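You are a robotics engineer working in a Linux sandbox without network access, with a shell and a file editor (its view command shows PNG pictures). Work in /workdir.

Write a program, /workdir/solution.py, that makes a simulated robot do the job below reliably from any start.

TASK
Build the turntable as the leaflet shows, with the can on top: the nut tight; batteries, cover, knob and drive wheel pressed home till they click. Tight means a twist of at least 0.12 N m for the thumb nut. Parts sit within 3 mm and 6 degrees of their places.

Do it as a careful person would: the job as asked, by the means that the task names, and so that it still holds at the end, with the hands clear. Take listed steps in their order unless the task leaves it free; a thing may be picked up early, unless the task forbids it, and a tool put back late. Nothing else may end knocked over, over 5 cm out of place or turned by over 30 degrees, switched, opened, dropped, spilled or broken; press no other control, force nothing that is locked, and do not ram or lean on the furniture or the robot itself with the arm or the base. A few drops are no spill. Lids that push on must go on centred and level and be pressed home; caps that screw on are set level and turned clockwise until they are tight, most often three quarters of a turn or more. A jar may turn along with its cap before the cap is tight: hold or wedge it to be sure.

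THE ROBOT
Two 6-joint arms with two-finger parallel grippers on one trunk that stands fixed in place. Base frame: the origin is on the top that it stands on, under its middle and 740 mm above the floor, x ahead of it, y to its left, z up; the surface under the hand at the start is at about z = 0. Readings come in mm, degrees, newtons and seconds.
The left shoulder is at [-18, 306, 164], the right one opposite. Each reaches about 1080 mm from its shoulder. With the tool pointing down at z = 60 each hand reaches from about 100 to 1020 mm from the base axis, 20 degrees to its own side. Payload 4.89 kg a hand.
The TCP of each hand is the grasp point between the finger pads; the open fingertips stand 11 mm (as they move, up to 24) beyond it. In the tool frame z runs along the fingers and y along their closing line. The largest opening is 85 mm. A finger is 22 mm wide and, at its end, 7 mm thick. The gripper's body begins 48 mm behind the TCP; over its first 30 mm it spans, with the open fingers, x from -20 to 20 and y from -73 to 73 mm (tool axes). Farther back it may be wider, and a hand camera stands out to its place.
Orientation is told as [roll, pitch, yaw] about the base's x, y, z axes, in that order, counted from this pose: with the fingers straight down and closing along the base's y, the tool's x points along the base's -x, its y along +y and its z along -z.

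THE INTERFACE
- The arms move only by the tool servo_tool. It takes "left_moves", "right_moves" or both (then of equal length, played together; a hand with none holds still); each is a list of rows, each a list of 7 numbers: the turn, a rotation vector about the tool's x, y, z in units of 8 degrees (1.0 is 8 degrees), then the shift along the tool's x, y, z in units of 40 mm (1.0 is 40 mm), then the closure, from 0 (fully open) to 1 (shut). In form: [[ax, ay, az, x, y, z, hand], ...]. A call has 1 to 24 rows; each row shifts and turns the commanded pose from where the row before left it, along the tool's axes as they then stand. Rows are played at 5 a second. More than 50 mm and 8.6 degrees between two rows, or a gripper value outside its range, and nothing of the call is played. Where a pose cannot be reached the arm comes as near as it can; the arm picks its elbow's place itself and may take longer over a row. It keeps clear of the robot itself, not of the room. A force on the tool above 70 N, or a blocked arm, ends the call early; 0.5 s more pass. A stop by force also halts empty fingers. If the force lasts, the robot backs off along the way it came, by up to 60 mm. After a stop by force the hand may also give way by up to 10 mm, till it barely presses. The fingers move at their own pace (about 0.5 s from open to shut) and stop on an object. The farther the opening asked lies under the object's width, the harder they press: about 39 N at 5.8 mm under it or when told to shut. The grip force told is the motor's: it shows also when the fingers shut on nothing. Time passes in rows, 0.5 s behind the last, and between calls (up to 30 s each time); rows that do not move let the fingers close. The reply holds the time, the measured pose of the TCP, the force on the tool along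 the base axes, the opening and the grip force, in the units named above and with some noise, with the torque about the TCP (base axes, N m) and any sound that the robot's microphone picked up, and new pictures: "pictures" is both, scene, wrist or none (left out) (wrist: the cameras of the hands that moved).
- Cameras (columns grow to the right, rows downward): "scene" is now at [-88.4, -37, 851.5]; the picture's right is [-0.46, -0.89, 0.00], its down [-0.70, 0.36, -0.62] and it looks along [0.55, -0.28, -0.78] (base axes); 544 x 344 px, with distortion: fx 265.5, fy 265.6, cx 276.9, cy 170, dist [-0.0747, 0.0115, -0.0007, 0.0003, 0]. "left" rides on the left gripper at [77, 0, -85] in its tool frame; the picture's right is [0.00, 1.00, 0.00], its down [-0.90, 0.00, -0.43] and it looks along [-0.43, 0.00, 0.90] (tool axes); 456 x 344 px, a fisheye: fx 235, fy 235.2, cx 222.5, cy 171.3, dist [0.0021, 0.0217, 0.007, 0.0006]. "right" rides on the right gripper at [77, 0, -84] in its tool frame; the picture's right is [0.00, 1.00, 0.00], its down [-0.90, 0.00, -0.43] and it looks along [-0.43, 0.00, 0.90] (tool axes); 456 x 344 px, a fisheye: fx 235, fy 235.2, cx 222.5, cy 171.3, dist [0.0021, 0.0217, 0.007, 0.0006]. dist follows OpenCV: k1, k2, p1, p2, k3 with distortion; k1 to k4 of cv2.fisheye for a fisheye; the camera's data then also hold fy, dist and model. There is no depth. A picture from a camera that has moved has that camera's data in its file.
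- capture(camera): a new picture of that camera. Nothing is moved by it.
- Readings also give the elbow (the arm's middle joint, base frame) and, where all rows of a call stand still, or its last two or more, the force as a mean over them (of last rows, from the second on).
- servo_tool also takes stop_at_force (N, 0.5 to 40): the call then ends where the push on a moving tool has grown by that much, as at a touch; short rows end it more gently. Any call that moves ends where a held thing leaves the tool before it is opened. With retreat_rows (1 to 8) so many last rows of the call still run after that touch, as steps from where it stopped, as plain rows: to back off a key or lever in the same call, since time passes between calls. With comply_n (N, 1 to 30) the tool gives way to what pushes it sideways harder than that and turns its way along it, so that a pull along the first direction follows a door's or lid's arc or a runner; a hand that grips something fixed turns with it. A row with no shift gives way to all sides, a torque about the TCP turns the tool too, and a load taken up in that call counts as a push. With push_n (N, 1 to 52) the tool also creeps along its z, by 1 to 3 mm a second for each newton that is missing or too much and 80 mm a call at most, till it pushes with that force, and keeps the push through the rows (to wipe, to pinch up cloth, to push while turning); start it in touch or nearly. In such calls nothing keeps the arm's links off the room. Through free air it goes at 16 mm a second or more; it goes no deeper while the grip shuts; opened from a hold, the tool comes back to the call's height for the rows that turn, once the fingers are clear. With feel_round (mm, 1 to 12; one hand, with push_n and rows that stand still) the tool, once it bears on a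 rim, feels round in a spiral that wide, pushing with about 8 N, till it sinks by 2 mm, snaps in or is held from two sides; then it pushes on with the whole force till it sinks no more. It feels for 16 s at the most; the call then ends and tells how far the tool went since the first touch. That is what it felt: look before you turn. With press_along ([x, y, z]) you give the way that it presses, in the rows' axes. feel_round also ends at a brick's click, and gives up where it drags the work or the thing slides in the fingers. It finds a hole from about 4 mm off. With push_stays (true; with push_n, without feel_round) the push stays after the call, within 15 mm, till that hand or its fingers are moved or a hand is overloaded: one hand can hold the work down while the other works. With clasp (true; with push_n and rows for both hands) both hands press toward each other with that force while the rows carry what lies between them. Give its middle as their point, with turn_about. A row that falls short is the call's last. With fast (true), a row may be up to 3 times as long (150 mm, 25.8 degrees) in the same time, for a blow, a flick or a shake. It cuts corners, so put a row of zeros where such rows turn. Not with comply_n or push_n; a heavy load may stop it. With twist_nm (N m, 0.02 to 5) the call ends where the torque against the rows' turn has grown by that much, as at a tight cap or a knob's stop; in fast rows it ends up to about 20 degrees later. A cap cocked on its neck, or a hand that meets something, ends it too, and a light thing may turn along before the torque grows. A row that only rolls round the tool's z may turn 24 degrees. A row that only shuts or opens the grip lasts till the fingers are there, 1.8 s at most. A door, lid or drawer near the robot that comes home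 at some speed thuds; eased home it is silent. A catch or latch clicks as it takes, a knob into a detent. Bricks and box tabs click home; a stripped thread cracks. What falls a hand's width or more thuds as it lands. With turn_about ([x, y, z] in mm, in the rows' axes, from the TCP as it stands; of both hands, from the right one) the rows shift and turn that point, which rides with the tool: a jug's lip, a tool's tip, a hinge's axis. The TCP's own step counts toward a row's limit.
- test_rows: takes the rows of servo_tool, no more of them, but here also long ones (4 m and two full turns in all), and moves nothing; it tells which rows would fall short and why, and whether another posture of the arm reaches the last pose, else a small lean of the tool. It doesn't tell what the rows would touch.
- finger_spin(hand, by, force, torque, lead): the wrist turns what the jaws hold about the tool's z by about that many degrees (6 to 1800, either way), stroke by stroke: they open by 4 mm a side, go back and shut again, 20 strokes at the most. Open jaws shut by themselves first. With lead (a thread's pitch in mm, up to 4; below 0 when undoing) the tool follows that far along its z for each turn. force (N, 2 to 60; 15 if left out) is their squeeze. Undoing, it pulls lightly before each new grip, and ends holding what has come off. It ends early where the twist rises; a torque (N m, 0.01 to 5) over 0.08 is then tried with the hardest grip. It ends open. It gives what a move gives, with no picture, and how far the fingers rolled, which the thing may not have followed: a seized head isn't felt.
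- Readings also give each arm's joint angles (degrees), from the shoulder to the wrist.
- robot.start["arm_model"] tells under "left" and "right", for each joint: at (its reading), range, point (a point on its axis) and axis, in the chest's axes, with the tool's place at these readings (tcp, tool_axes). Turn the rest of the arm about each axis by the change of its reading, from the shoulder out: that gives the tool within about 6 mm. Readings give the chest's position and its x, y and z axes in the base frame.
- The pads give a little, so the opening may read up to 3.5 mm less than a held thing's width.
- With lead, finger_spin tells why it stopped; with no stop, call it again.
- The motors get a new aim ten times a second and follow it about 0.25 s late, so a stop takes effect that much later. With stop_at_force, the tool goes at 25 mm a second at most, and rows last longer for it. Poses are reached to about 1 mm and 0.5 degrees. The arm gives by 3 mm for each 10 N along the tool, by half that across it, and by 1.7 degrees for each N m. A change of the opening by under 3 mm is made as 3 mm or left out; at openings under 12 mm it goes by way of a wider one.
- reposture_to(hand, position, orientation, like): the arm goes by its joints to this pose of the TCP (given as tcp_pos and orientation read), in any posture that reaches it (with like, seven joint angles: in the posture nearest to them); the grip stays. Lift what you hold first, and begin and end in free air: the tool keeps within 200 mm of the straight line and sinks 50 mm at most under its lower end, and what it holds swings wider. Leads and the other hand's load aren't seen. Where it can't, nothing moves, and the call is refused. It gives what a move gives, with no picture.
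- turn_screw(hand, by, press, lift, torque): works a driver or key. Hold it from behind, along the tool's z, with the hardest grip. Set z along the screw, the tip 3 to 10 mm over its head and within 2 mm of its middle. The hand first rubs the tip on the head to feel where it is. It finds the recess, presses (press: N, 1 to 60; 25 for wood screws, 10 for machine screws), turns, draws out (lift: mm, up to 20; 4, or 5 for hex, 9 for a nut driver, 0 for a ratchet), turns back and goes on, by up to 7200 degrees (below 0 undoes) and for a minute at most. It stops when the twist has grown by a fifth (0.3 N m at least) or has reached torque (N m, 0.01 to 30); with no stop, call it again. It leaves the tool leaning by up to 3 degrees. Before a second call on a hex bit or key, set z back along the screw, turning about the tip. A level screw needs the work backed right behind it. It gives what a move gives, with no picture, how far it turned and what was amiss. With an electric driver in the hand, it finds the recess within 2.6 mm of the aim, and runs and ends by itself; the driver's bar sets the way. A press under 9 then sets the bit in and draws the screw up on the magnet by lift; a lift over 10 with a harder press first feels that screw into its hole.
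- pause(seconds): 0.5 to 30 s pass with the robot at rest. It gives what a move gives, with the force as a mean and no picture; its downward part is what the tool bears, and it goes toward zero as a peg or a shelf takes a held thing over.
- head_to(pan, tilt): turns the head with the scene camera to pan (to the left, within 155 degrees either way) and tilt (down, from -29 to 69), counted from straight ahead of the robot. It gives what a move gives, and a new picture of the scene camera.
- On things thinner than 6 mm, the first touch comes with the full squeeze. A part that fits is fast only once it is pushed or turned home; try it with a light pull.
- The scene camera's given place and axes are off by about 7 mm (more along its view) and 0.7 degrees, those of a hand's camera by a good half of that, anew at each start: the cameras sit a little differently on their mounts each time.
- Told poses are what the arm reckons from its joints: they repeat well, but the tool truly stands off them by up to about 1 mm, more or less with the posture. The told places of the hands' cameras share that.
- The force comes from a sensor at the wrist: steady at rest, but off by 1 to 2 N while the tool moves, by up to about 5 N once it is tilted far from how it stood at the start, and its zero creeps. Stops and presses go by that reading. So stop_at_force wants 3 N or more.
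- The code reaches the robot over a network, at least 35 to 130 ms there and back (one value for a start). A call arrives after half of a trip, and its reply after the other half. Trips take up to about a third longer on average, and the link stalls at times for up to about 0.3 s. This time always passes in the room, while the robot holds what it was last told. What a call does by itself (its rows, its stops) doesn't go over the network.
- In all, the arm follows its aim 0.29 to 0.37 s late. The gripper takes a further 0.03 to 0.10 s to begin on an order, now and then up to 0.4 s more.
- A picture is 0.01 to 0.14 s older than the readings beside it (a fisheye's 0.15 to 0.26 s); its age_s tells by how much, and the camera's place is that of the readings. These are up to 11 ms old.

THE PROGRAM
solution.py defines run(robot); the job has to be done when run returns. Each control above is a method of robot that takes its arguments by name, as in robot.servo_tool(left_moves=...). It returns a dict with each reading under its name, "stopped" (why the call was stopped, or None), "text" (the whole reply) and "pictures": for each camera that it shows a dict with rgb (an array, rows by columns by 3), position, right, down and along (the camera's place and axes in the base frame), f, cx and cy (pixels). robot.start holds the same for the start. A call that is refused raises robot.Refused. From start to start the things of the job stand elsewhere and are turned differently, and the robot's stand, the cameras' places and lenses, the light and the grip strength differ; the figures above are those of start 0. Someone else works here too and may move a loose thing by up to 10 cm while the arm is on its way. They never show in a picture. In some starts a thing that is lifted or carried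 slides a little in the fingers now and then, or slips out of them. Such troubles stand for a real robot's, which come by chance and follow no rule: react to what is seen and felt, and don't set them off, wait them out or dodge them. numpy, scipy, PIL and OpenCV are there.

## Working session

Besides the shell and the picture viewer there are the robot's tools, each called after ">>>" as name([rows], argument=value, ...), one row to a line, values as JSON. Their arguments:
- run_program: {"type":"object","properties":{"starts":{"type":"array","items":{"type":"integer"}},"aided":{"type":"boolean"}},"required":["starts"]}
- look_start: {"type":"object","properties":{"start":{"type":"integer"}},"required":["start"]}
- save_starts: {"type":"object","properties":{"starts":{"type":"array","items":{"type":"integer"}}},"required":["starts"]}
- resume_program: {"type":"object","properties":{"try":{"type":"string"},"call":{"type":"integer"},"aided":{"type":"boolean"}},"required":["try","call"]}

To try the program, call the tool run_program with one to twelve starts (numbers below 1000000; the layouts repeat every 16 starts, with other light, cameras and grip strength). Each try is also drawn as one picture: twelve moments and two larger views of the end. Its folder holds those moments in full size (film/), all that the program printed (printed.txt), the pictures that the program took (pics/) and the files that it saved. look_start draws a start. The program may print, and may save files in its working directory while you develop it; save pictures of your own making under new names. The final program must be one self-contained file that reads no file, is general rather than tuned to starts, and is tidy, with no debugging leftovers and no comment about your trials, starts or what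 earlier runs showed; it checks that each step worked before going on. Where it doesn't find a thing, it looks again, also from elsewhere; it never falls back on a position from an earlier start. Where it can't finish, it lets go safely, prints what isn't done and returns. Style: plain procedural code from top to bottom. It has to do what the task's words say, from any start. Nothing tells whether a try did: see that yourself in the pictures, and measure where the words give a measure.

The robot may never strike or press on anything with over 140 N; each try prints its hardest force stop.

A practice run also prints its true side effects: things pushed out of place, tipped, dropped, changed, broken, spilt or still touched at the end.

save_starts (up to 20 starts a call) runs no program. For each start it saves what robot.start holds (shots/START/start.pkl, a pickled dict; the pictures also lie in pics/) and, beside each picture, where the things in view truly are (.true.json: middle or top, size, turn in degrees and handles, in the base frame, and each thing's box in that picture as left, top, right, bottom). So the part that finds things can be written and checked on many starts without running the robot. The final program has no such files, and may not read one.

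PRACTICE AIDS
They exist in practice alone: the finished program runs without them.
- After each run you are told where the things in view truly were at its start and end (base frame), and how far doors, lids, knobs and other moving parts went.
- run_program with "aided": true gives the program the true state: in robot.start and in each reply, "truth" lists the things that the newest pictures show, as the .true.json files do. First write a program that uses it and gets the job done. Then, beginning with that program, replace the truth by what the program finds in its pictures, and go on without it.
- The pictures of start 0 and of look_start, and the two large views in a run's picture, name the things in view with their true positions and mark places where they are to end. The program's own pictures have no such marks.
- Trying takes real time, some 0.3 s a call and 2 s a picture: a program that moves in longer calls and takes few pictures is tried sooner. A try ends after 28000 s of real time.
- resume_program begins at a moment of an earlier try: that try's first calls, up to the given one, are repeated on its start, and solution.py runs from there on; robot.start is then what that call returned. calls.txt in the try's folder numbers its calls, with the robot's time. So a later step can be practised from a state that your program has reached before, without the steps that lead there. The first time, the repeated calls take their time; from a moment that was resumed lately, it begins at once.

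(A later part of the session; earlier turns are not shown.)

```bash
cd /workdir && cat mkfinal.sh && ./mkfinal.sh && wc -l solution.py && python -m pyflakes solution.py; ls; wc -l src/*
```

```text
#!/bin/bash
cd /workdir; cat src/p0_head.py src/pc_const.py src/p1_motion.py src/p3_plan.py src/p2a_camera.py src/p2b_find.py src/p2c_pose.py src/p4_survey.py src/p5_pick.py src/p6_seat.py src/p6_stray.py src/p6_begin.py src/p7_run.py | grep -v '^ *note(' > solution.py; python -m py_compile solution.py; python -m pyflakes solution.py 2>/dev/null; grep -n "note" solution.py; wc solution.py
 1505  9448 71379 solution.py
1505 solution.py
__pycache__
cal.pkl
cal0.npy
data.py
ed.py
exp
fitgeo.py
geo.py
kin.py
lg.sh
lib.py
mk.sh
mkfinal.sh
mkres.py
mont.py
o1.txt
o2.txt
pics
reachfit.py
reachfit2.py
runs
sh2.py
shots
show.py
solution.py
src
src_v1
src_v2
src_v3
start0
summ.py
t1.py
t10.py
t11.py
t12.py
t13.py
t14.py
t15.py
t16.py
t17.py
t18.py
t19.py
t2.py
t20.py
t21.py
t22.py
t23.py
t24.py
t25.py
t26.py
t27.py
t3.py
t4.py
t5.py
t6.py
t7.py
t8.py
t9.py
v
   28 src/dev.py
   23 src/p0_head.py
  136 src/p1_motion.py
  146 src/p2a_camera.py
  140 src/p2b_find.py
   94 src/p2c_pose.py
  174 src/p3_plan.py
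  177 src/p4_survey.py
  119 src/p5_pick.py
   99 src/p6_begin.py
  142 src/p6_seat.py
  201 src/p6_stray.py
   25 src/p7_run.py
   50 src/pc_const.py
 1554 total
python3.13: No module named pyflakes
```

```bash
cd /workdir && cat src/p0_head.py src/pc_const.py src/p1_motion.py src/p3_plan.py
```

```text
"""Builds the display turntable with the right arm, in the order of the leaflet.

Lengths are in mm, angles in degrees. A pose of the hand is [x, y, z, yaw, pitch, roll]: the TCP,
the turn about the vertical, the lean about the closing line, and the lean across it.
"""
import functools
import itertools
from types import SimpleNamespace

import cv2
import numpy as np
from scipy import ndimage
from scipy.optimize import differential_evolution, least_squares, minimize
from scipy.spatial.transform import Rotation

DOWN = np.diag([-1.0, 1.0, -1.0])
UP = np.array([0.0, 0.0, 1.0])

rig = SimpleNamespace()


class Trouble(Exception):
    """A step cannot be finished."""


# ---------------------------------------------------------------- the kit

# The base in its own frame: u along its length toward the battery well, v toward its back.
DECK = 32.0
SPINDLE = np.array([-55.0, 0.0])
SOCKET = np.array([5.3, 56.1])
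DIAL = np.array([88.0, -48.0])
WELL = np.array([88.0, 38.0])

# The height of the parts board, and how far behind the leaflet's foot the wall may begin.
BOARD = 10.0
WALL = 140.0

# What stands up from the deck, as middle, radius and height.
FITTINGS = [(SPINDLE, 7, 80), (DIAL, 6, 44)] + [(SPINDLE + way, 12, 45) for way in ((50, 0), (-50, 0), (0, 50), (0, -50))]

# Each part's seat as u, v, z and yaw, in the order of the leaflet.
SEATS = {
    'battery 1': (88, 50.5, 20.4, 0), 'battery 2': (88, 25.5, 20.4, 0), 'knob': (*DIAL, 34, 0), 'cover': (*WELL, 30, 0),
    'motor': (*SOCKET, 14, 0), 'wheel': (*SOCKET, 46.5, 0),
    'roller 1': (-5, 0, 41, 0), 'roller 2': (-105, 0, 41, 0), 'roller 3': (-55, 50, 41, 90),
    'roller 4': (-55, -50, 41, 90), 'bearing': (*SPINDLE, 38.7, 0), 'platter': (*SPINDLE, 49, 0),
    'nut': (*SPINDLE, 72, 0), 'plinth': (*SPINDLE, 57, 0), 'can': (*SPINDLE, 90, 0)}

# Radius and height of each kind of part above its origin: the middle of those that lie, else the middle of the foot.
SIZE = dict(battery=(25, 7), roller=(12, 8), knob=(12, 17), wheel=(12, 11), nut=(12.5, 12.5), bearing=(12, 10),
            motor=(12.5, 41), plinth=(28, 40), can=(22.5, 128), platter=(70, 22), cover=(42, 16))

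# Width between the pads, height of the fingertips above the origin, and how much wider the fingers come down.
GRIP = dict(battery=(14, -2.5, 10), roller=(16, -3, 10), knob=(24, 5, 14), wheel=(24, 2.5, 14), nut=(25, 3, 14),
            bearing=(24, 2.5, 14), motor=(25, 19, 14), plinth=(56, 24, 14), can=(45, 87, 18), platter=(36, 11, 16),
            cover=(12, 8, 14))

# For a part that has to be set right: where along its z it is held, and its length if that fits between the pads.
HOLD = dict(battery=0, roller=0, knob=8.5, wheel=5.5, nut=6, bearing=5, motor=16, plinth=20, can=80, platter=16, cover=11)
LENGTH = dict(battery=50, roller=24, knob=17, wheel=11, nut=12.5, bearing=10, plinth=40)

# The height of the plate beneath a handle or hub.
PLATE = dict(cover=6.5, platter=9.5)

# The parts that lie: the height of their axis on the board, and their radius.
LYING = dict(battery=15.3, roller=16.0)
RADII = dict(battery=7.0, roller=8.0)
TABLE_RGB = np.array([0.85, 1.0, 0.83], np.float32)


def kind_of(name):
    return name.split()[0]


# ---------------------------------------------------------------- moving the hand

def axes(pose):
    """The tool's axes as the columns of a matrix."""
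    return Rotation.from_euler('ZXY', [pose[3], pose[5], pose[4]], degrees=True).as_matrix() @ DOWN


def pose_with(tool):
    """A pose at the origin with the given axes."""
    yaw, roll, pitch = Rotation.from_matrix(tool @ DOWN).as_euler('ZXY', degrees=True)
    return np.array([0, 0, 0, yaw, pitch, roll])


def wrap(angle, period=360.0):
    return (angle + period / 2) % period - period / 2


def heading(angle):
    return np.array([np.cos(np.radians(angle)), np.sin(np.radians(angle)), 0.0])


def shifted(pose, by):
    return np.r_[pose[:3] + by, pose[3:]]


def backed(pose, by):
    """The pose drawn back along the fingers."""
    return shifted(pose, -by * axes(pose)[:, 2])


def finger_reach(opening):
    """How far the fingertips stand beyond the TCP."""
    return 24.0 - 13.0 * (opening / 85.0) ** 2.8


def measured():
    """The hand's pose, its yaw counted through as many turns as the arm's first and last joint have made."""
    turn = Rotation.from_euler('xyz', rig.reading['right_orientation'], degrees=True)
    yaw, roll, pitch = turn.as_euler('ZXY', degrees=True)
    first, *_, last = rig.reading['right_joint angles']
    return np.r_[rig.reading['right_tcp_pos'], first - last + wrap(yaw - first + last), pitch, roll]


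def rows_through(poses):
    rows, last = [], rig.pose
    for pose in poses:
        frame = axes(last)
        turn = Rotation.from_matrix(frame.T @ axes(pose)).as_rotvec(degrees=True)
        row = np.r_[turn / 8, frame.T @ (pose[:3] - last[:3]) / 40, 1 - rig.opening / 85]
        rows.append([float(value) for value in row.round(6)])
        last = pose
    return rows


def in_steps(poses, step):
    """Even steps along the way from the commanded pose through the given ones."""
    way = np.array([rig.pose, *poses])
    legs = np.diff(way, axis=0)
    rows = np.maximum(np.linalg.norm(legs[:, :3], axis=1) / step, np.linalg.norm(legs[:, 3:], axis=1) / 7.5)
    marks = np.r_[0, np.cumsum(rows + 1e-9)]
    at = np.linspace(0, marks[-1], int(np.ceil(marks[-1])) + 1)[1:]
    return list(np.array([np.interp(at, marks, column) for column in way.T]).T)


def take_reading(reading):
    rig.reading = reading
    rig.clicked = rig.clicked or any(word in str(reading.get('heard')) for word in ('snap', 'click'))


def resync():
    """Take the measured pose for the commanded one, after the robot has changed that itself."""
    rig.pose, rig.trust = measured(), 1


def play(poses, step=40.0, rest=0, **options):
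    """Move through the poses and rest for some rows; returns why it stopped early, or None."""
    steps = in_steps(poses, step) if len(poses) else []
    steps += [steps[-1] if steps else rig.pose] * rest
    while steps:
        part, steps = steps[:24], steps[24:]
        first = rig.pose
        take_reading(rig.robot.servo_tool(right_moves=rows_through(part), **options))
        rig.pose = part[-1]
        if rig.held and rig.reading['right_opening'] < rig.held.width - 4:
            name, rig.held = rig.held.name, None
            resync()
            raise Trouble(f'the {name} slipped out')
        if rig.reading['stopped']:
            way = rig.pose[:3] - first[:3]
            if 'as was asked' in rig.reading['stopped'] and way.any():
                share = (measured()[:3] - first[:3]) @ way / (way @ way)
                rig.pose, rig.trust = first + share * (rig.pose - first), min(rig.trust, 3)
            else:
                resync()
            return rig.reading['stopped']
        if 'right hand out of reach' in rig.reading['text']:
            resync()
            return 'out of reach'
    return None


def move(*poses, step=40.0, rest=2):
    """A move through free air, which has to arrive."""
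    stopped = play(poses, step, rest)
    if stopped:
        raise Trouble(f'the arm was stopped ({stopped})')
    error = measured() - rig.pose
    if np.abs(error).max() > 4:
        resync()
        raise Trouble('the arm fell short of its aim')
    if rest:
        rig.trust = min(rig.trust + 1, 10)
        rig.pose = rig.pose + error / rig.trust


def set_opening(opening):
    """Drive the fingers to an opening; returns the opening that they reach."""
    rig.opening = float(np.clip(opening, 0, 85))
    play([], rest=2)
    return rig.reading['right_opening']


def force():
    return np.array(rig.reading['right_ft_force'])


def park_left_arm(start):
    """Take the left hand up and to its own side, out of the right arm's way."""
    x, y, z = start['left_tcp_pos']
    frame = Rotation.from_euler('xyz', start['left_orientation'], degrees=True).as_matrix() @ DOWN
    rows = []
    for shift, count in (([0, 0, 370 - z], 4), ([380 - x, 260 - y, 0], 14)):
        rows += [[0, 0, 0, *map(float, frame.T @ shift / 40 / count), 0]] * count
    take_reading(rig.robot.servo_tool(left_moves=rows))


# ---------------------------------------------------------------- choosing poses and ways

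def polar(point):
    x, y = point[:2] - rig.shoulder[:2]
    return np.hypot(x, y), np.degrees(np.arctan2(y, x))


def arm_margin(pose):
    """Roughly how far the arm stays from folding onto itself, and the angle of its last joint."""
    frame = axes(pose)
    tcp = pose[:3] - rig.shoulder
    wrist = tcp - 242 * frame[:, 2]
    swing = np.degrees(np.arctan2(wrist[1], wrist[0]) - np.arcsin(min(1, 127 / np.hypot(*wrist[:2]))))
    side = heading(swing + 90)
    link = np.cross(frame[:, 2], side)
    fold = wrist - 100 * link / np.linalg.norm(link)
    points = np.array([tcp - back * frame[:, 2] for back in (90, 140, 190, 242)] + [tcp + frame @ [85, 0, -100]])
    gaps = np.linalg.norm(points - np.clip(points @ side, 0, 170)[:, None] * side, axis=1)
    margin = min(np.hypot(fold @ heading(swing), fold[2]) - 157, np.hypot(*wrist[:2]) - 196, gaps[:4].min() - 143, gaps[4] - 103)
    return margin, swing - pose[3]


def unwound(pose):
    """The same pose, with its yaw counted so that the last joint stays within its range."""
    joint = arm_margin(pose)[1]
    return pose + np.array([0, 0, 0, joint - wrap(joint), 0, 0])


def hand_points(opening):
    """Points on the outside of fingers, linkage, body and camera, in the tool's frame."""
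    half, tip = opening / 2, finger_reach(opening)
    points = []
    for x, y, z in ((11, half, tip), (11, half + 7, tip), (9, half + 14, tip - 6), (11, half + 14, tip - 22),
                    (11, half, tip - 37), (15, half + 28, tip - 44), (15, 45 + half * 0.7, tip - 70),
                    (20, 66 + half * 0.17, -80), (20, 20, -50), (28, 28, -105), (28, 28, -150)):
        points += [(i * x, j * y, z) for i in (-1, 0, 1) for j in (-1, 1)]
    points += [(x, y, z) for x, z in ((70, -84), (98, -98), (55, -110), (-62, -85), (-35, -85)) for y in (-20, 0, 20)]
    return np.array(points)


def arm_points(pose, opening):
    """Points on the outside of hand and wrist at a pose."""
    wrist = [(x, y, z) for x in (-45, 45) for y in (-45, 45) for z in (-200, -290)]
    return pose[:3] + np.vstack([hand_points(opening), wrist]) @ axes(pose).T


def held_points(pose, held):
    """Points on the outside of a held part at a pose of the hand."""
    return pose[:3] + (held.origin + hull(kind_of(held.name)) @ held.frame.T) @ axes(pose).T


def to_frame(place, points):
    """Points in the frame of a thing that stands at [x, y, yaw, z]."""
    offset = points - np.r_[place[:2], 0]
    return np.stack([offset @ heading(place[2]), offset @ heading(place[2] + 90), offset[..., 2]], -1)


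def from_frame(place, points):
    points = np.asarray(points, float)
    return (np.r_[place[:2], 0] + points[..., :1] * heading(place[2]) + points[..., 1:2] * heading(place[2] + 90)
            + points[..., 2:] * UP)


def surroundings(points, reach=0.0, ignore=()):
    """For each thing: how far aside of it the points are, less their reach, and how high it is there."""
    for name, place in rig.things.items():
        u, v, _ = to_frame(place, points).T
        if name in ignore:
            continue
        if name == 'leaflet':
            yield np.maximum(abs(u) - 210, -v - 6) - reach, np.clip(1.85 * (v + 6 + reach), 0, 265)
            yield WALL - v - reach, 300.0
        elif name == 'base':
            yield np.maximum(abs(u) - 140, abs(v) - 88) - reach, DECK
            for (a, b), radius, height in FITTINGS:
                yield np.hypot(u - a, v - b) - radius - reach, height
        else:
            radius, height = SIZE[kind_of(name)]
            yield np.hypot(u, v) - radius - reach, place[3] + height


def hand_room(poses, opening, ignore=()):
    """The least distance of the hand from the things on the table."""
    points = np.vstack([arm_points(pose, opening) for pose in poses])
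    gaps = [np.maximum(aside, points[:, 2] - top).min() for aside, top in surroundings(points, 0, ignore)]
    return min(gaps + [points[:, 2].min() + 20])


def headroom(pose):
    """How far the hand could sink, with what it holds, and still pass well over everything."""
    points = arm_points(pose, rig.opening)
    reach = np.full(len(points), 12.0)
    if rig.held:
        load = held_points(pose, rig.held)
        foot = np.r_[load[:, :2].mean(axis=0), load[:, 2].min()]
        points = np.vstack([points, foot])
        reach = np.r_[reach, np.hypot(*(load - foot).T[:2]).max() + 12]
    ground = np.full(len(points), BOARD)
    for aside, top in surroundings(points, reach):
        ground = np.maximum(ground, (aside < 0) * top)
    return (points[:, 2] - ground).min() - 10


def column(pose, rise, height):
    """The way down to a pose from the given height: along the fingers, the last part straight down."""
    low = shifted(pose, rise * UP)
    return [backed(low, max(0.0, height - low[2]) / -axes(pose)[2, 2]), low, pose]


def swing_between(first, last, bulge=0.0):
    """A way round the arm's foot, bent outward wherever the arm would fold onto itself."""
    (r0, a0), (r1, a1) = polar(first), polar(last)
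    count = max((np.linalg.norm(last[:3] - first[:3]) + abs(bulge)) / 14, np.abs(last[3:] - first[3:]).max() / 8)
    margins = [min(arm_margin(pose)[0], 25) for pose in (first, last)]
    way = [first]
    for share in np.linspace(0, 1, int(count) + 2)[1:-1]:
        pose = first + share * (last - first)
        outward = heading(a0 + share * (a1 - a0))
        pose[:2] = rig.shoulder[:2] + (r0 + share * (r1 - r0) + bulge * np.sin(np.pi * share)) * outward[:2]
        wanted = min(25, margins[0] + 150 * share, margins[1] + 150 * (1 - share))
        for _ in range(60):
            if arm_margin(pose)[0] >= wanted:
                break
            pose = shifted(pose, 4 * outward)
        way.append(pose)
    return np.array(way + [last])


def playable(poses):
    return 'every row is in reach' in rig.robot.test_rows(right_moves=rows_through(poses))['text']


def in_reach(poses):
    """Whether the arm gets to the first pose and on through the others, with a little to spare."""
    way = list(swing_between(column(rig.pose, 0, poses[0][2])[0], poses[0]))
    way = way[::-max(1, len(way) // 8)][::-1] + poses[1:]
    inward = -4 * heading(polar(poses[-1])[1])
    way += [shifted(poses[-1], inward - 3 * UP), shifted(poses[-2], inward)]
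    return playable(way)


def travel(goal):
    """Go to a pose in free air by a level way that is clear of everything."""
    for height in range(int(max(rig.pose[2], goal[2])), 400, 15):
        way = swing_between(column(rig.pose, 0, height)[0], column(goal, 0, height)[0])
        if all(headroom(pose) > 5 for pose in way):
            break
    move(*way, goal)


def low_way(goal, bulge):
    """A way for the held part that follows the height of what lies beneath it, and the cost of that way."""
    way = swing_between(rig.pose, goal, bulge)
    for pose in way:
        wanted = min(arm_margin(pose)[0], 25)
        pose[2] -= headroom(pose)
        while arm_margin(pose)[0] < wanted and pose[2] < 400:
            pose[2] += 5
    gone = np.r_[0, np.cumsum(np.linalg.norm(np.diff(way[:, :2], axis=0), axis=1) + 1)]
    heights = ndimage.maximum_filter1d(way[:, 2], 3)
    heights[[0, -1]] = np.maximum(heights[[0, -1]], [rig.pose[2], goal[2]])
    way[:, 2] = (heights - abs(gone[:, None] - gone)).max(axis=1)
    return (way[1:, 2] - rig.held.origin[2]) @ np.diff(gone), way


def carry(goal):
    """Bring the held part to a pose, calmly and by the way on which it has least to fall."""
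    for _, way in sorted((low_way(goal, bulge) for bulge in range(-200, 151, 50)), key=lambda option: option[0]):
        if playable(way[::len(way) // 24 + 1]):
            break
    note('carry', len(way), way[::max(1, len(way) // 10), 2] - rig.held.origin[2], min(arm_margin(pose)[0] for pose in way))
    move(*way, goal, step=9)
```

```bash
cd /workdir && cat src/p2a_camera.py src/p2b_find.py src/p2c_pose.py
```

```text
# ---------------------------------------------------------------- the hand's camera

def camera_frame(view, mount=None):
    """Axes and place of the camera, corrected for how it sits on its mount."""
    mount = rig.mount if mount is None else mount
    return view.axes @ Rotation.from_rotvec(mount[3:], degrees=True).as_matrix(), view.place + view.axes @ mount[:3]


def project(view, points, mount=None):
    frame, eye = camera_frame(view, mount)
    local = (points - eye) @ frame
    aside = np.hypot(local[..., 0], local[..., 1]) + 1e-9
    angle = np.arctan2(aside, local[..., 2])
    scale = angle * np.polyval([*view.dist[::-1], 1], angle ** 2) / aside
    return view.centre + view.focal * scale[..., None] * local[..., :2]


def sample(image, pixels):
    """The image's values at the pixels; zero outside of it."""
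    table = pixels.astype(np.float32).reshape(-1, pixels.shape[-2], 2)
    return cv2.remap(image, table, None, cv2.INTER_LINEAR).reshape(pixels.shape[:-1] + image.shape[2:])


def cover_up(view, points):
    """Mark the outline of the points as hiding what lies behind."""
    hull = cv2.convexHull(project(view, points).round().astype(np.int32))
    cv2.fillConvexPoly(view.clear, hull, 0)
    cv2.polylines(view.clear, [hull], True, 0, 5)


def view_of(picture, pose, opening):
    """A picture with its colours told against the table's, and with the fingers masked."""
    frame = Rotation.from_matrix(np.array([picture['right'], picture['down'], picture['along']]).T).as_matrix()
    view = SimpleNamespace(axes=frame, place=np.array(picture['position']), dist=picture["dist"], pose=pose, colours={},
                           focal=np.array([picture['f'], picture['fy']]), centre=np.array([picture['cx'], picture['cy']]))
    rgb = picture['rgb'].astype(np.float32)
    rows, columns = np.indices(rgb.shape[:2])
    view.clear = (np.hypot(columns - view.centre[0], rows - view.centre[1]) < 1.1 * view.focal[0]).astype(np.float32)
    view.clear[[0, 1, -2, -1]] = view.clear[:, [0, 1, -2, -1]] = 0
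    hand = hand_points(opening)
    for side in (-1, 1):
        cover_up(view, pose[:3] + hand[(side * hand[:, 1] > 0) & (abs(hand[:, 0]) < 20)] @ axes(pose).T)
        cover_up(view, pose[:3] + np.array([(15, side * y, z) for y in (30, 75) for z in (-35, -60, -80)]) @ axes(pose).T)
    cover_up(view, pose[:3] + np.array([(20, y, z) for y in (-30, 30) for z in (-48, -70)]) @ axes(pose).T)

    seen = rgb[view.clear > 0] + 1
    if rig.table is None:
        rig.table = np.median(seen[seen[:, 1] > 0.54 * (seen[:, 0] + seen[:, 2])], axis=0)
    table = seen[np.ptp(np.log(seen / rig.table), axis=1) < 0.08]
    if len(table) > 3000:
        rig.table = rig.table * np.median(table[:, 1]) / rig.table[1]
    view.rgb = rgb / rig.table * TABLE_RGB
    red, green, blue = np.log(cv2.GaussianBlur(view.rgb, (0, 0), 0.7) + 0.08).transpose(2, 0, 1)
    view.tones = np.dstack([red - green, blue - green, (red + green + blue) / 3])
    return view


def look():
    picture = rig.robot.capture(camera='right')['pictures']['right']
    return view_of(picture, measured(), rig.reading['right_opening'])


def across(view, points, tangents):
    """Pixels of points on an outline, and unit vectors across the outline in the picture."""
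    pixels = project(view, points)
    along = project(view, points + 0.1 * tangents) - pixels
    return pixels, along[:, ::-1] * [1, -1] / np.linalg.norm(along, axis=1, keepdims=True)


def box_outline(u, v, z, half_u, half_v, corner, step):
    """Points and tangents along the straight sides of a level rectangle, anticlockwise."""
    points, tangents = [], []
    for angle, out, half in ((0, half_u, half_v), (90, half_v, half_u), (180, half_u, half_v), (270, half_v, half_u)):
        for along in np.linspace(corner - half, half - corner, int(2 * (half - corner) / step) + 1):
            points.append([u, v, z] + out * heading(angle) + along * heading(angle + 90))
            tangents.append(heading(angle + 90))
    return np.array(points), np.array(tangents)


def ring_outline(u, v, z, radius, count):
    angles = np.arange(count) * 360 / count
    return [u, v, z] + radius * np.array([heading(a) for a in angles]), np.array([heading(a + 90) for a in angles])


def base_edges(view, place, reach):
    """Where the deck's edges show in a view, each searched within some pixels of where it is expected.

    Each row holds a point of the base, its pixel, the edge's normal (zero if not met) and whether it runs along u.
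    """
    light = view.rgb.mean(axis=2)
    green = 3 * (view.rgb[..., 1] - light)
    outlines = [(box_outline(0, 0, DECK, 140, 88, 18, 6), green)]
    if 'cover' not in rig.fitted:
        outlines.append((box_outline(*WELL, DECK, 26.75, 31, 4, 4), light))
    if 'motor' not in rig.fitted:
        outlines.append((ring_outline(*SOCKET, DECK, 13.1, 24), light))
    edges = []
    steps = np.arange(-reach - 3, reach + 3.1, 0.25)
    for (local, tangents), image in outlines:
        lengthwise = abs(tangents[:, 0]) > 0.7
        points, tangents = from_frame(place, local), from_frame([0, 0, place[2]], tangents)
        pixels, normals = across(view, points, tangents)
        outward = np.cross(tangents, UP)
        normals *= np.sign(np.sum((project(view, points + outward) - pixels) * normals, axis=1))[:, None]
        strips = [pixels[:, None] + steps[:, None] * normals[:, None] + side * (normals[:, None, ::-1] * [1, -1])
                  for side in (-1, 0, 1)]
        rise = 4 * ndimage.gaussian_filter1d(np.mean([sample(image, strip) for strip in strips], 0), 3.2, 1, order=1)
        rise = rise[:, 12:-12]
        best = rise.argmax(axis=1)
        before, peak, after = (rise[np.arange(len(best)), np.clip(best + k, 0, rise.shape[1] - 1)] for k in (-1, 0, 1))
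        offset = steps[12 + best] + 0.125 * (before - after) / np.minimum(before - 2 * peak + after, -1e-9)
        shown = sample(view.clear, strips[1]).min(axis=1) > 0.9
        if image is green:
            shown &= np.sum((points - view.place) * outward, axis=1) > 5
            shown &= sample(likeness(view, 'white'), strips[1]).max(axis=1) < 0.5
        met = (peak > 0.02) & (peak > before) & (peak > after)
        edges.append(np.c_[local, pixels + offset[:, None] * normals, normals * met[:, None], lengthwise][shown])
    return np.vstack(edges)


def fit_base(views, reaches, leeway):
    """Fit the base's place and the camera's seat to the deck's edges; returns the share of them that agree.

    leeway is how far each of nine figures may be off: x, y and yaw, then the camera's shift and turn.
    The share is that of the worst view and, in it, of the worse of the base's two directions that show.
    """
    first = np.r_[rig.things['base'][:3], rig.mount]

    def gaps(change):
        place, mount = np.split(first + change * leeway, [3])
        return [np.sum((edge[:, 3:5] - project(view, from_frame(place, edge[:, :3]), mount)) * edge[:, 5:7], axis=1)
                for view, edge in zip(views, edges)]

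    change = np.zeros(9)
    for reach in reaches:
        edges = [base_edges(view, rig.things['base'], reach) for view in views]
        change = least_squares(lambda change: np.concatenate(gaps(change) + [0.3 * change]), change,
                               loss='soft_l1' if reach > 3 else 'cauchy', f_scale=0.15 * reach).x
        rig.things['base'], rig.mount = np.split(first + change * leeway, [3])
    shares = []
    for gap, edge in zip(gaps(change), edges):
        agree = (abs(gap) < 0.8) & edge[:, 5:7].any(axis=1)
        shares += [agree[edge[:, 7] == way].mean() for way in (0, 1) if np.sum(edge[:, 7] == way) >= 10]
    return min(shares, default=0.0)


# ---------------------------------------------------------------- finding things

# Colours as ranges of log(red / green), log(blue / green) and log(brightness), the table's brightness being 1.
COLOURS = dict(
    table=((-0.24, -0.09), (-0.28, -0.1), (-2, 1)), red=((0.65, 2), (-0.3, 0.1), (-2, 1)),
    yellow=((0, 0.42), (-2, -0.5), (-2, 1)), black=((-0.06, 0.12), (-0.45, 0.1), (-3, -0.55)),
    dark=((-0.11, 0.12), (-0.2, 0.1), (-3, -0.9)), hole=((-2, 2), (-2, 2), (-3, -1.6)), rose=((0.1, 0.7), (-0.2, 0.03), (-1, 0.6)),
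    steel=((-0.04, 0.1), (-0.17, 0.04), (-0.7, 1)), bronze=((0.06, 0.32), (-1, -0.2), (-2, 1)),
    purple=((0.13, 0.7), (0.04, 0.4), (-2, 0.3)), cream=((0.03, 0.1), (-0.18, -0.09), (0, 1)),
    white=((-0.04, 0.05), (-0.07, 0.03), (0.15, 1)), blue=((-1.5, -0.02), (0.12, 1.5), (-2, 1)),
    brown=((0.04, 0.5), (-0.5, -0.09), (-2, 1)), grey=((-0.05, 0.02), (-0.01, 0.08), (-0.8, 0.2)))

# How things look from above, as patches: colour ('not' before it for any other), height, the range of distances
# from a core, and that core's half length, half width and middle.
LOOKS = dict(
    base=[('grey', 32, 0, 10, 126, 74), ('grey', 32, 1, 10, 126, 74), ('not grey', 32, 22, 34, 126, 74)],
    leaflet=[('white', 0, 0, 5, 200, 0, 0, 7), ('not white', 0, 0, 5, 200, 0, 0, -9),
             ('not white', 0, 0, 8, 0, 0, 225, 6), ('not white', 0, 0, 8, 0, 0, -225, 6)],
    platter=[('white', 8, 30, 67), ('not white', 8, 75, 85)],
    cover=[('white', 4, 0, 3, 25, 29), ('not white', 4, 9, 15, 25, 29)],
    can=[('cream', 128, 0, 20), ('not cream', 128, 28, 36), ('brown', 50, 0, 15)],
    plinth=[('purple', 38, 0, 26), ('not purple', 38, 36, 44)],
    battery=[('blue', 17, 0, 5, 19, 0), ('not blue', 17, 11, 15, 19, 0)],
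    knob=[('red', 17, 0, 10), ('not red', 17, 18, 24)],
    wheel=[('yellow', 11, 0, 4.5), ('black', 11, 8.5, 11.5), ('not black', 11, 18, 24)],
    nut=[('yellow', 12, 0, 7), ('yellow', 12, 8, 11.5), ('not yellow', 12, 17, 23)],
    motor=[('bronze', 31, 0, 3), ('steel', 30, 7, 11.5), ('table', 30, 17, 24)],
    roller=[('yellow', 18, 0, 2, 3, 4), ('not yellow', 18, 7, 12, 3, 4), ('not black', 18, 4, 8, 3, 4)],
    bearing=[('not rose', 10, 0, 2.5), ('not bronze', 10, 0, 3.5), ('rose', 10, 6, 10), ('not rose', 10, 16, 22),
             ('not red', 10, 0, 4)])
LOOKS_TIPPED = dict(
    can=[[('brown', 30, 0, 15), ('not brown', 30, 75, 85)]],
    wheel=[[('dark', 12, 0, 6), ('not dark', 12, 19, 25)]],
    motor=[[('steel', 15, 0, 9), ('not steel', 15, 26, 32)], [('bronze', 12, 0, 3), ('not bronze', 12, 8, 14)]],
    bearing=[[('not table', 16, 0, 5), ('table', 16, 18, 24)], [('rose', 12, 0, 5), ('not rose', 12, 18, 24)]])


def likeness(view, colour):
    """How much each pixel is of the colour, from 0 to 1."""
    if colour.startswith('not '):
        return 1 - likeness(view, colour[4:])
    if colour not in view.colours:
        low, high = np.array(COLOURS[colour], np.float32).T
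        outside = np.maximum(np.maximum(low - view.tones, view.tones - high), 0) / np.float32([0.04, 0.04, 0.25])
        view.colours[colour] = np.exp(-np.sum(outside ** 2, axis=2))
    return view.colours[colour]


def spot(looks, views, middle, span, cell, yaws=(0,), lift=0.0):
    """The places within a span of the middle that have the looks, as (score, [x, y, yaw]), best first."""
    patches = [patch + (0,) * (8 - len(patch)) for patch in looks]
    rim = int(max(np.hypot(a + abs(u), b + abs(v)) + far for _, _, _, far, a, b, u, v in patches) / cell) + 1
    xs, ys = (centre + cell * np.arange(-(half // cell) - rim, half // cell + rim + 1)
              for centre, half in zip(middle[:2], np.broadcast_to(span, 2)))
    plans = {}
    for height in {patch[1] for patch in patches}:
        points = np.stack(np.broadcast_arrays(xs[:, None], ys, height + lift), -1)
        for view in views:
            pixels, rays = project(view, points), points - view.place
            weight = sample(view.clear, pixels) * (rays[..., 2] ** 2 / np.sum(rays ** 2, axis=2)) ** 2
            for colour in {patch[0] for patch in patches if patch[1] == height}:
                both = np.float32([weight * sample(likeness(view, colour), pixels), weight])
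                plans[colour, height] = plans.get((colour, height), 0) + both
    around = np.stack(np.broadcast_arrays(*(cell * np.indices((2 * rim + 1,) * 2) - cell * rim), 0), -1)
    scores = []
    for yaw in yaws:
        along, aside, _ = to_frame([0, 0, yaw], around).transpose(2, 0, 1)
        score = 1.0
        for colour, height, near, far, a, b, u, v in patches:
            gap = np.hypot(np.maximum(abs(along - u) - a, 0), np.maximum(abs(aside - v) - b, 0))
            kernel = np.float32((gap >= near) & (gap <= far))
            like, weight = (cv2.filter2D(plan, -1, kernel / kernel.sum())[rim:-rim, rim:-rim] for plan in plans[colour, height])
            score = score * np.clip(like / (weight + 0.02), 0, 1)
        scores.append(score)
    best, turn = np.max(scores, axis=0), np.argmax(scores, axis=0)
    peaks = np.argwhere((best == ndimage.maximum_filter(best, int(24 / cell))) & (best > 0.02))
    found = [(best[i, j], np.array([xs[rim + i], ys[rim + j], yaws[turn[i, j]]], float)) for i, j in peaks]
    return sorted(found, key=lambda peak: -peak[0])


# The parts as stacks of cylinders (from, to, radius) along their own z, or their x for those that lie.
SHAPES = dict(
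    battery=[(-24.25, 24.25, 6.6)], roller=[(-5.5, 5.5, 7.4)], knob=[(0, 16, 11.75)], nut=[(0, 12, 12.1)],
    wheel=[(0, 10, 11.75), (11.25, 11.25, 7.4)], bearing=[(10.5, 10.5, 9.5), (10.5, 10.5, 6.5)],
    motor=[(0, 28, 12.25), (28, 32, 4.25)], plinth=[(0, 39.5, 27.75), (39.5, 39.5, 23.25)],
    can=[(0, 104.5, 22.5), (104.5, 125, 18.5)], platter=[(0, 8.5, 70), (8.5, 21.5, 17.75), (21.5, 21.5, 4)])
PLATES = [(0, 0, 5.5, 30.75, 35), (0, 0, 15, 15.75, 6.25)]


def outline(name, eye):
    """Points and tangents of the edges that a part shows to an eye, all in the part's own frame."""
    if name == 'cover':
        return map(np.vstack, zip(*(box_outline(*plate, 2, 2) for plate in PLATES)))
    order = [2, 0, 1] if name in ('battery', 'roller') else [0, 1, 2]
    eye = eye[np.argsort(order)]
    pieces = []
    for low, high, radius in SHAPES[name]:
        for end, faces_eye in {low: eye[2] < low, high: eye[2] > high}.items():
            points, tangents = ring_outline(0, 0, end, radius, int(min(4 * radius, 90)))
            shown = faces_eye | (points[:, :2] @ eye[:2] > radius ** 2)
            pieces.append((points[shown], tangents[shown]))
        if np.hypot(*eye[:2]) > 1.5 * radius:
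            turn = np.degrees(np.arccos(radius / np.hypot(*eye[:2])))
            heights = np.arange(low + 1, high, 1.5 if order[0] else 3)[:, None] * UP
            for side in (-turn, turn):
                edge = radius * heading(np.degrees(np.arctan2(eye[1], eye[0])) + side)
                pieces.append((edge + heights, 0 * heights + UP))
    return (np.vstack(part)[:, order] for part in zip(*pieces))


def trace(name, view, origin, frame, shifts, turns=()):
    """Fit a part's outline to a view, within the given shifts and turns (vectors, as long as they may be).

    Returns how well its edges show, from 0 to 1, and the part's origin and axes.
    """
    moves = np.array([np.r_[shift, 0, 0, 0] for shift in shifts] + [np.r_[0, 0, 0, turn] for turn in turns], float)
    steps = np.arange(-24, 24.1, 0.25)
    for share in (1, 0.3, 0.1):
        points, tangents = outline(name, (camera_frame(view)[1] - origin) @ frame)
        points = points @ frame.T
        pixels, normals = across(view, origin + points, tangents @ frame.T)
        strips = pixels[:, None] + steps[:, None] * normals[:, None]
        slope = ndimage.gaussian_filter1d(sample(view.tones, strips), 2.0, 1, order=1) * [4, 4, 3]
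        clear = ndimage.minimum_filter1d(sample(view.clear, strips), 9, 1) > 0.9
        strength = np.linalg.norm(slope, axis=2)
        strength = np.where(clear, strength / (strength + 0.1), 0.15)
        rates = [np.sum((project(view, origin + points + 0.01 * (move[:3] + np.cross(np.radians(move[3:]), points)))
                         - pixels) * normals, axis=1) / 0.01 for move in moves]
        trials = share * (np.indices((21,) * len(moves)).reshape(len(moves), -1).T / 10 - 1)
        at = np.stack(np.broadcast_arrays((trials @ rates - steps[0]) / 0.25, np.arange(len(points))), -1)
        scores = sample(strength.astype(np.float32), at).mean(axis=1)
        best = trials[scores.argmax()] @ moves
        origin, frame = origin + best[:3], Rotation.from_rotvec(best[3:], degrees=True).as_matrix() @ frame
    return scores.max(), origin, frame


def level(yaw):
    return np.array([heading(yaw), heading(yaw + 90), UP]).T


# ---------------------------------------------------------------- telling how a fallen part lies

# The parts as solids along their axis: colour, how much that counts, from, to, and the radius or a box's half sides.
SOLIDS = dict(
    battery=[('blue', 1, -24.5, 24, 7), ('not blue', 2, 24, 25.5, 2.7)],
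    roller=[('not yellow', 0.3, -12, -5.5, 2), ('yellow', 1, -5.5, 5.5, 7.7), ('not yellow', 0.3, 5.5, 12, 2)],
    knob=[('hole', 4, -0.1, 0, 3.5), ('red', 1, 0, 16.5, 12)],
    wheel=[('dark', 1, 0, 10.5, 12), ('yellow', 1, 10.5, 11, 7.4)],
    nut=[('hole', 4, -0.1, 0, 3.5), ('yellow', 1, 0, 12, 12.3)],
    bearing=[('not rose', 0.3, -0.2, -0.1, 6), ('rose', 1, -0.1, 0, 10), ('not rose', 0.3, 0, 10, 12),
             ('rose', 1, 10, 10.1, 10), ('not rose', 0.3, 10.1, 10.2, 6)],
    motor=[('dark', 1, 0, 3, 12.3), ('steel', 1, 3, 28, 12.3), ('bronze', 2, 28, 32, 4.3), ('steel', 1, 32, 41, 1.8)],
    plinth=[('hole', 4, -0.1, 0, 19), ('purple', 1, 0, 39.5, 28), ('purple', 1, 39.5, 39.6, 23)],
    can=[('brown', 1, 0, 104, 22.5), ('cream', 1, 104, 127, 18.5)],
    platter=[('white', 1, 0, 8.5, 70), ('white', 1, 8.5, 21.5, 18)],
    cover=[('white', 1, 0, 5.5, 31, 35), ('white', 1, 5.5, 15, 16, 6)])

# Blurred edges make a part seem this much nearer to the camera.
BLUR = 0.8


@functools.cache
def corners(low, high, *size):
    """Points on the two rims of a solid."""
    if len(size) == 2:
        return np.array([(i * size[0], j * size[1], z) for z in (low, high) for i in (-1, 1) for j in (-1, 1)])
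    return np.vstack([ring_outline(0, 0, z, size[0], 16)[0] for z in (low, high)])


@functools.cache
def hull(kind):
    """Points on the rims of a part, in its own frame."""
    points = np.vstack([corners(*solid[2:]) for solid in SOLIDS[kind]])
    return points[:, [2, 0, 1]] if kind in LYING else points


def window(kind, view, point):
    """A cut-out of a view round a point: what each pixel gains as background, as each of the solids, or as an edge."""
    size = np.linalg.norm(np.ptp(hull(kind), axis=0)) / 2
    scale = 48 * np.linalg.norm(point - view.place) / view.focal[0] / (1.4 * size + 25)
    corner = project(view, point) - 48 / scale
    pixels = corner + np.indices((96, 96)).T / scale
    tones = cv2.GaussianBlur(sample(view.tones, pixels), (0, 0), 0.7)
    slope = max(scale, 1) * np.linalg.norm(np.gradient(tones, axis=(0, 1)), axis=(0, 3))
    gains = [weight * (sample(likeness(view, colour), pixels) - 0.5) for colour, weight, *_ in SOLIDS[kind]]
    gains = np.array([0 * slope, *gains, 5 * (slope / (slope + 0.1) - 0.3)])
    clear = ndimage.minimum_filter(sample(view.clear, pixels), 3) > 0.9
    return SimpleNamespace(view=view, corner=corner, scale=scale, gains=(gains * clear).reshape(len(gains), -1))


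def agreement(kind, windows, origin, frame):
    """Paint the part into the cut-outs, from far to near; returns the gain of that, and the area covered."""
    gain = area = 0
    points = origin + np.array([corners(*solid[2:]) for solid in SOLIDS[kind]]) @ frame.T
    for cut in windows:
        pixels = (16 * cut.scale * (project(cut.view, points) - cut.corner)).astype(np.int32)
        eye = (cut.view.place - origin) @ frame[:, 2]
        labels = np.zeros((96, 96), np.uint8)
        for index in np.argsort([min(eye - solid[2], solid[3] - eye) for solid in SOLIDS[kind]]):
            rim = cv2.convexHull(pixels[index])
            cv2.fillConvexPoly(labels, rim, int(index) + 1, shift=4)
            cv2.polylines(labels, [rim], True, len(points) + 1, shift=4)
        covered = np.flatnonzero(labels)
        gain, area = gain + cut.gains[labels.flat[covered], covered].sum(), area + len(covered)
    return gain, area


def attitude(kind, views, point):
    """How a part lies whose middle is near a point: how well that agrees with the views, its origin and its axes."""
    windows = [window(kind, view, point) for view in views]
    span = 12 + 0.4 * max(SIZE[kind])

    def placed(figures):
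        tilt = wrap(figures[4], 180 if kind in ('bearing', *PLATE) else 360)
        frame = Rotation.from_euler('ZYZ', [figures[3], tilt, figures[5]], degrees=True).as_matrix()
        return figures[:3] - HOLD[kind] * frame[:, 2], frame

    def cost(figures):
        return 100 * max(0, abs(figures[:3] - point).max() - span) - agreement(kind, windows, *placed(figures))[0]

    def refined(figures):
        simplex = figures + np.vstack([np.zeros(6), np.diag([2, 2, 2, 15, 15, 15])])
        return minimize(cost, figures, method='Nelder-Mead', options=dict(initial_simplex=simplex, maxfev=250)).x

    bounds = [(value - span, value + span) for value in point] + [(-200, 200), (-100, 200), (-100, 100)]
    best = differential_evolution(cost, bounds, maxiter=50, seed=0, polish=False).x
    for _ in range(2):
        turns = (0, 0, 0), (0, 180, 0), (90, 0, 0), (90, 180, 0), (0, 90, 0), (0, -90, 0), (0, 0, 90)
        best = min((refined(best + np.r_[0, 0, 0, turn]) for turn in turns), key=cost)
    origin, frame = placed(best)
    gain, area = agreement(kind, windows, origin, frame)
    return gain / (area + 1), origin - BLUR * UP, frame[:, [2, 0, 1]] if kind in LYING else frame
```

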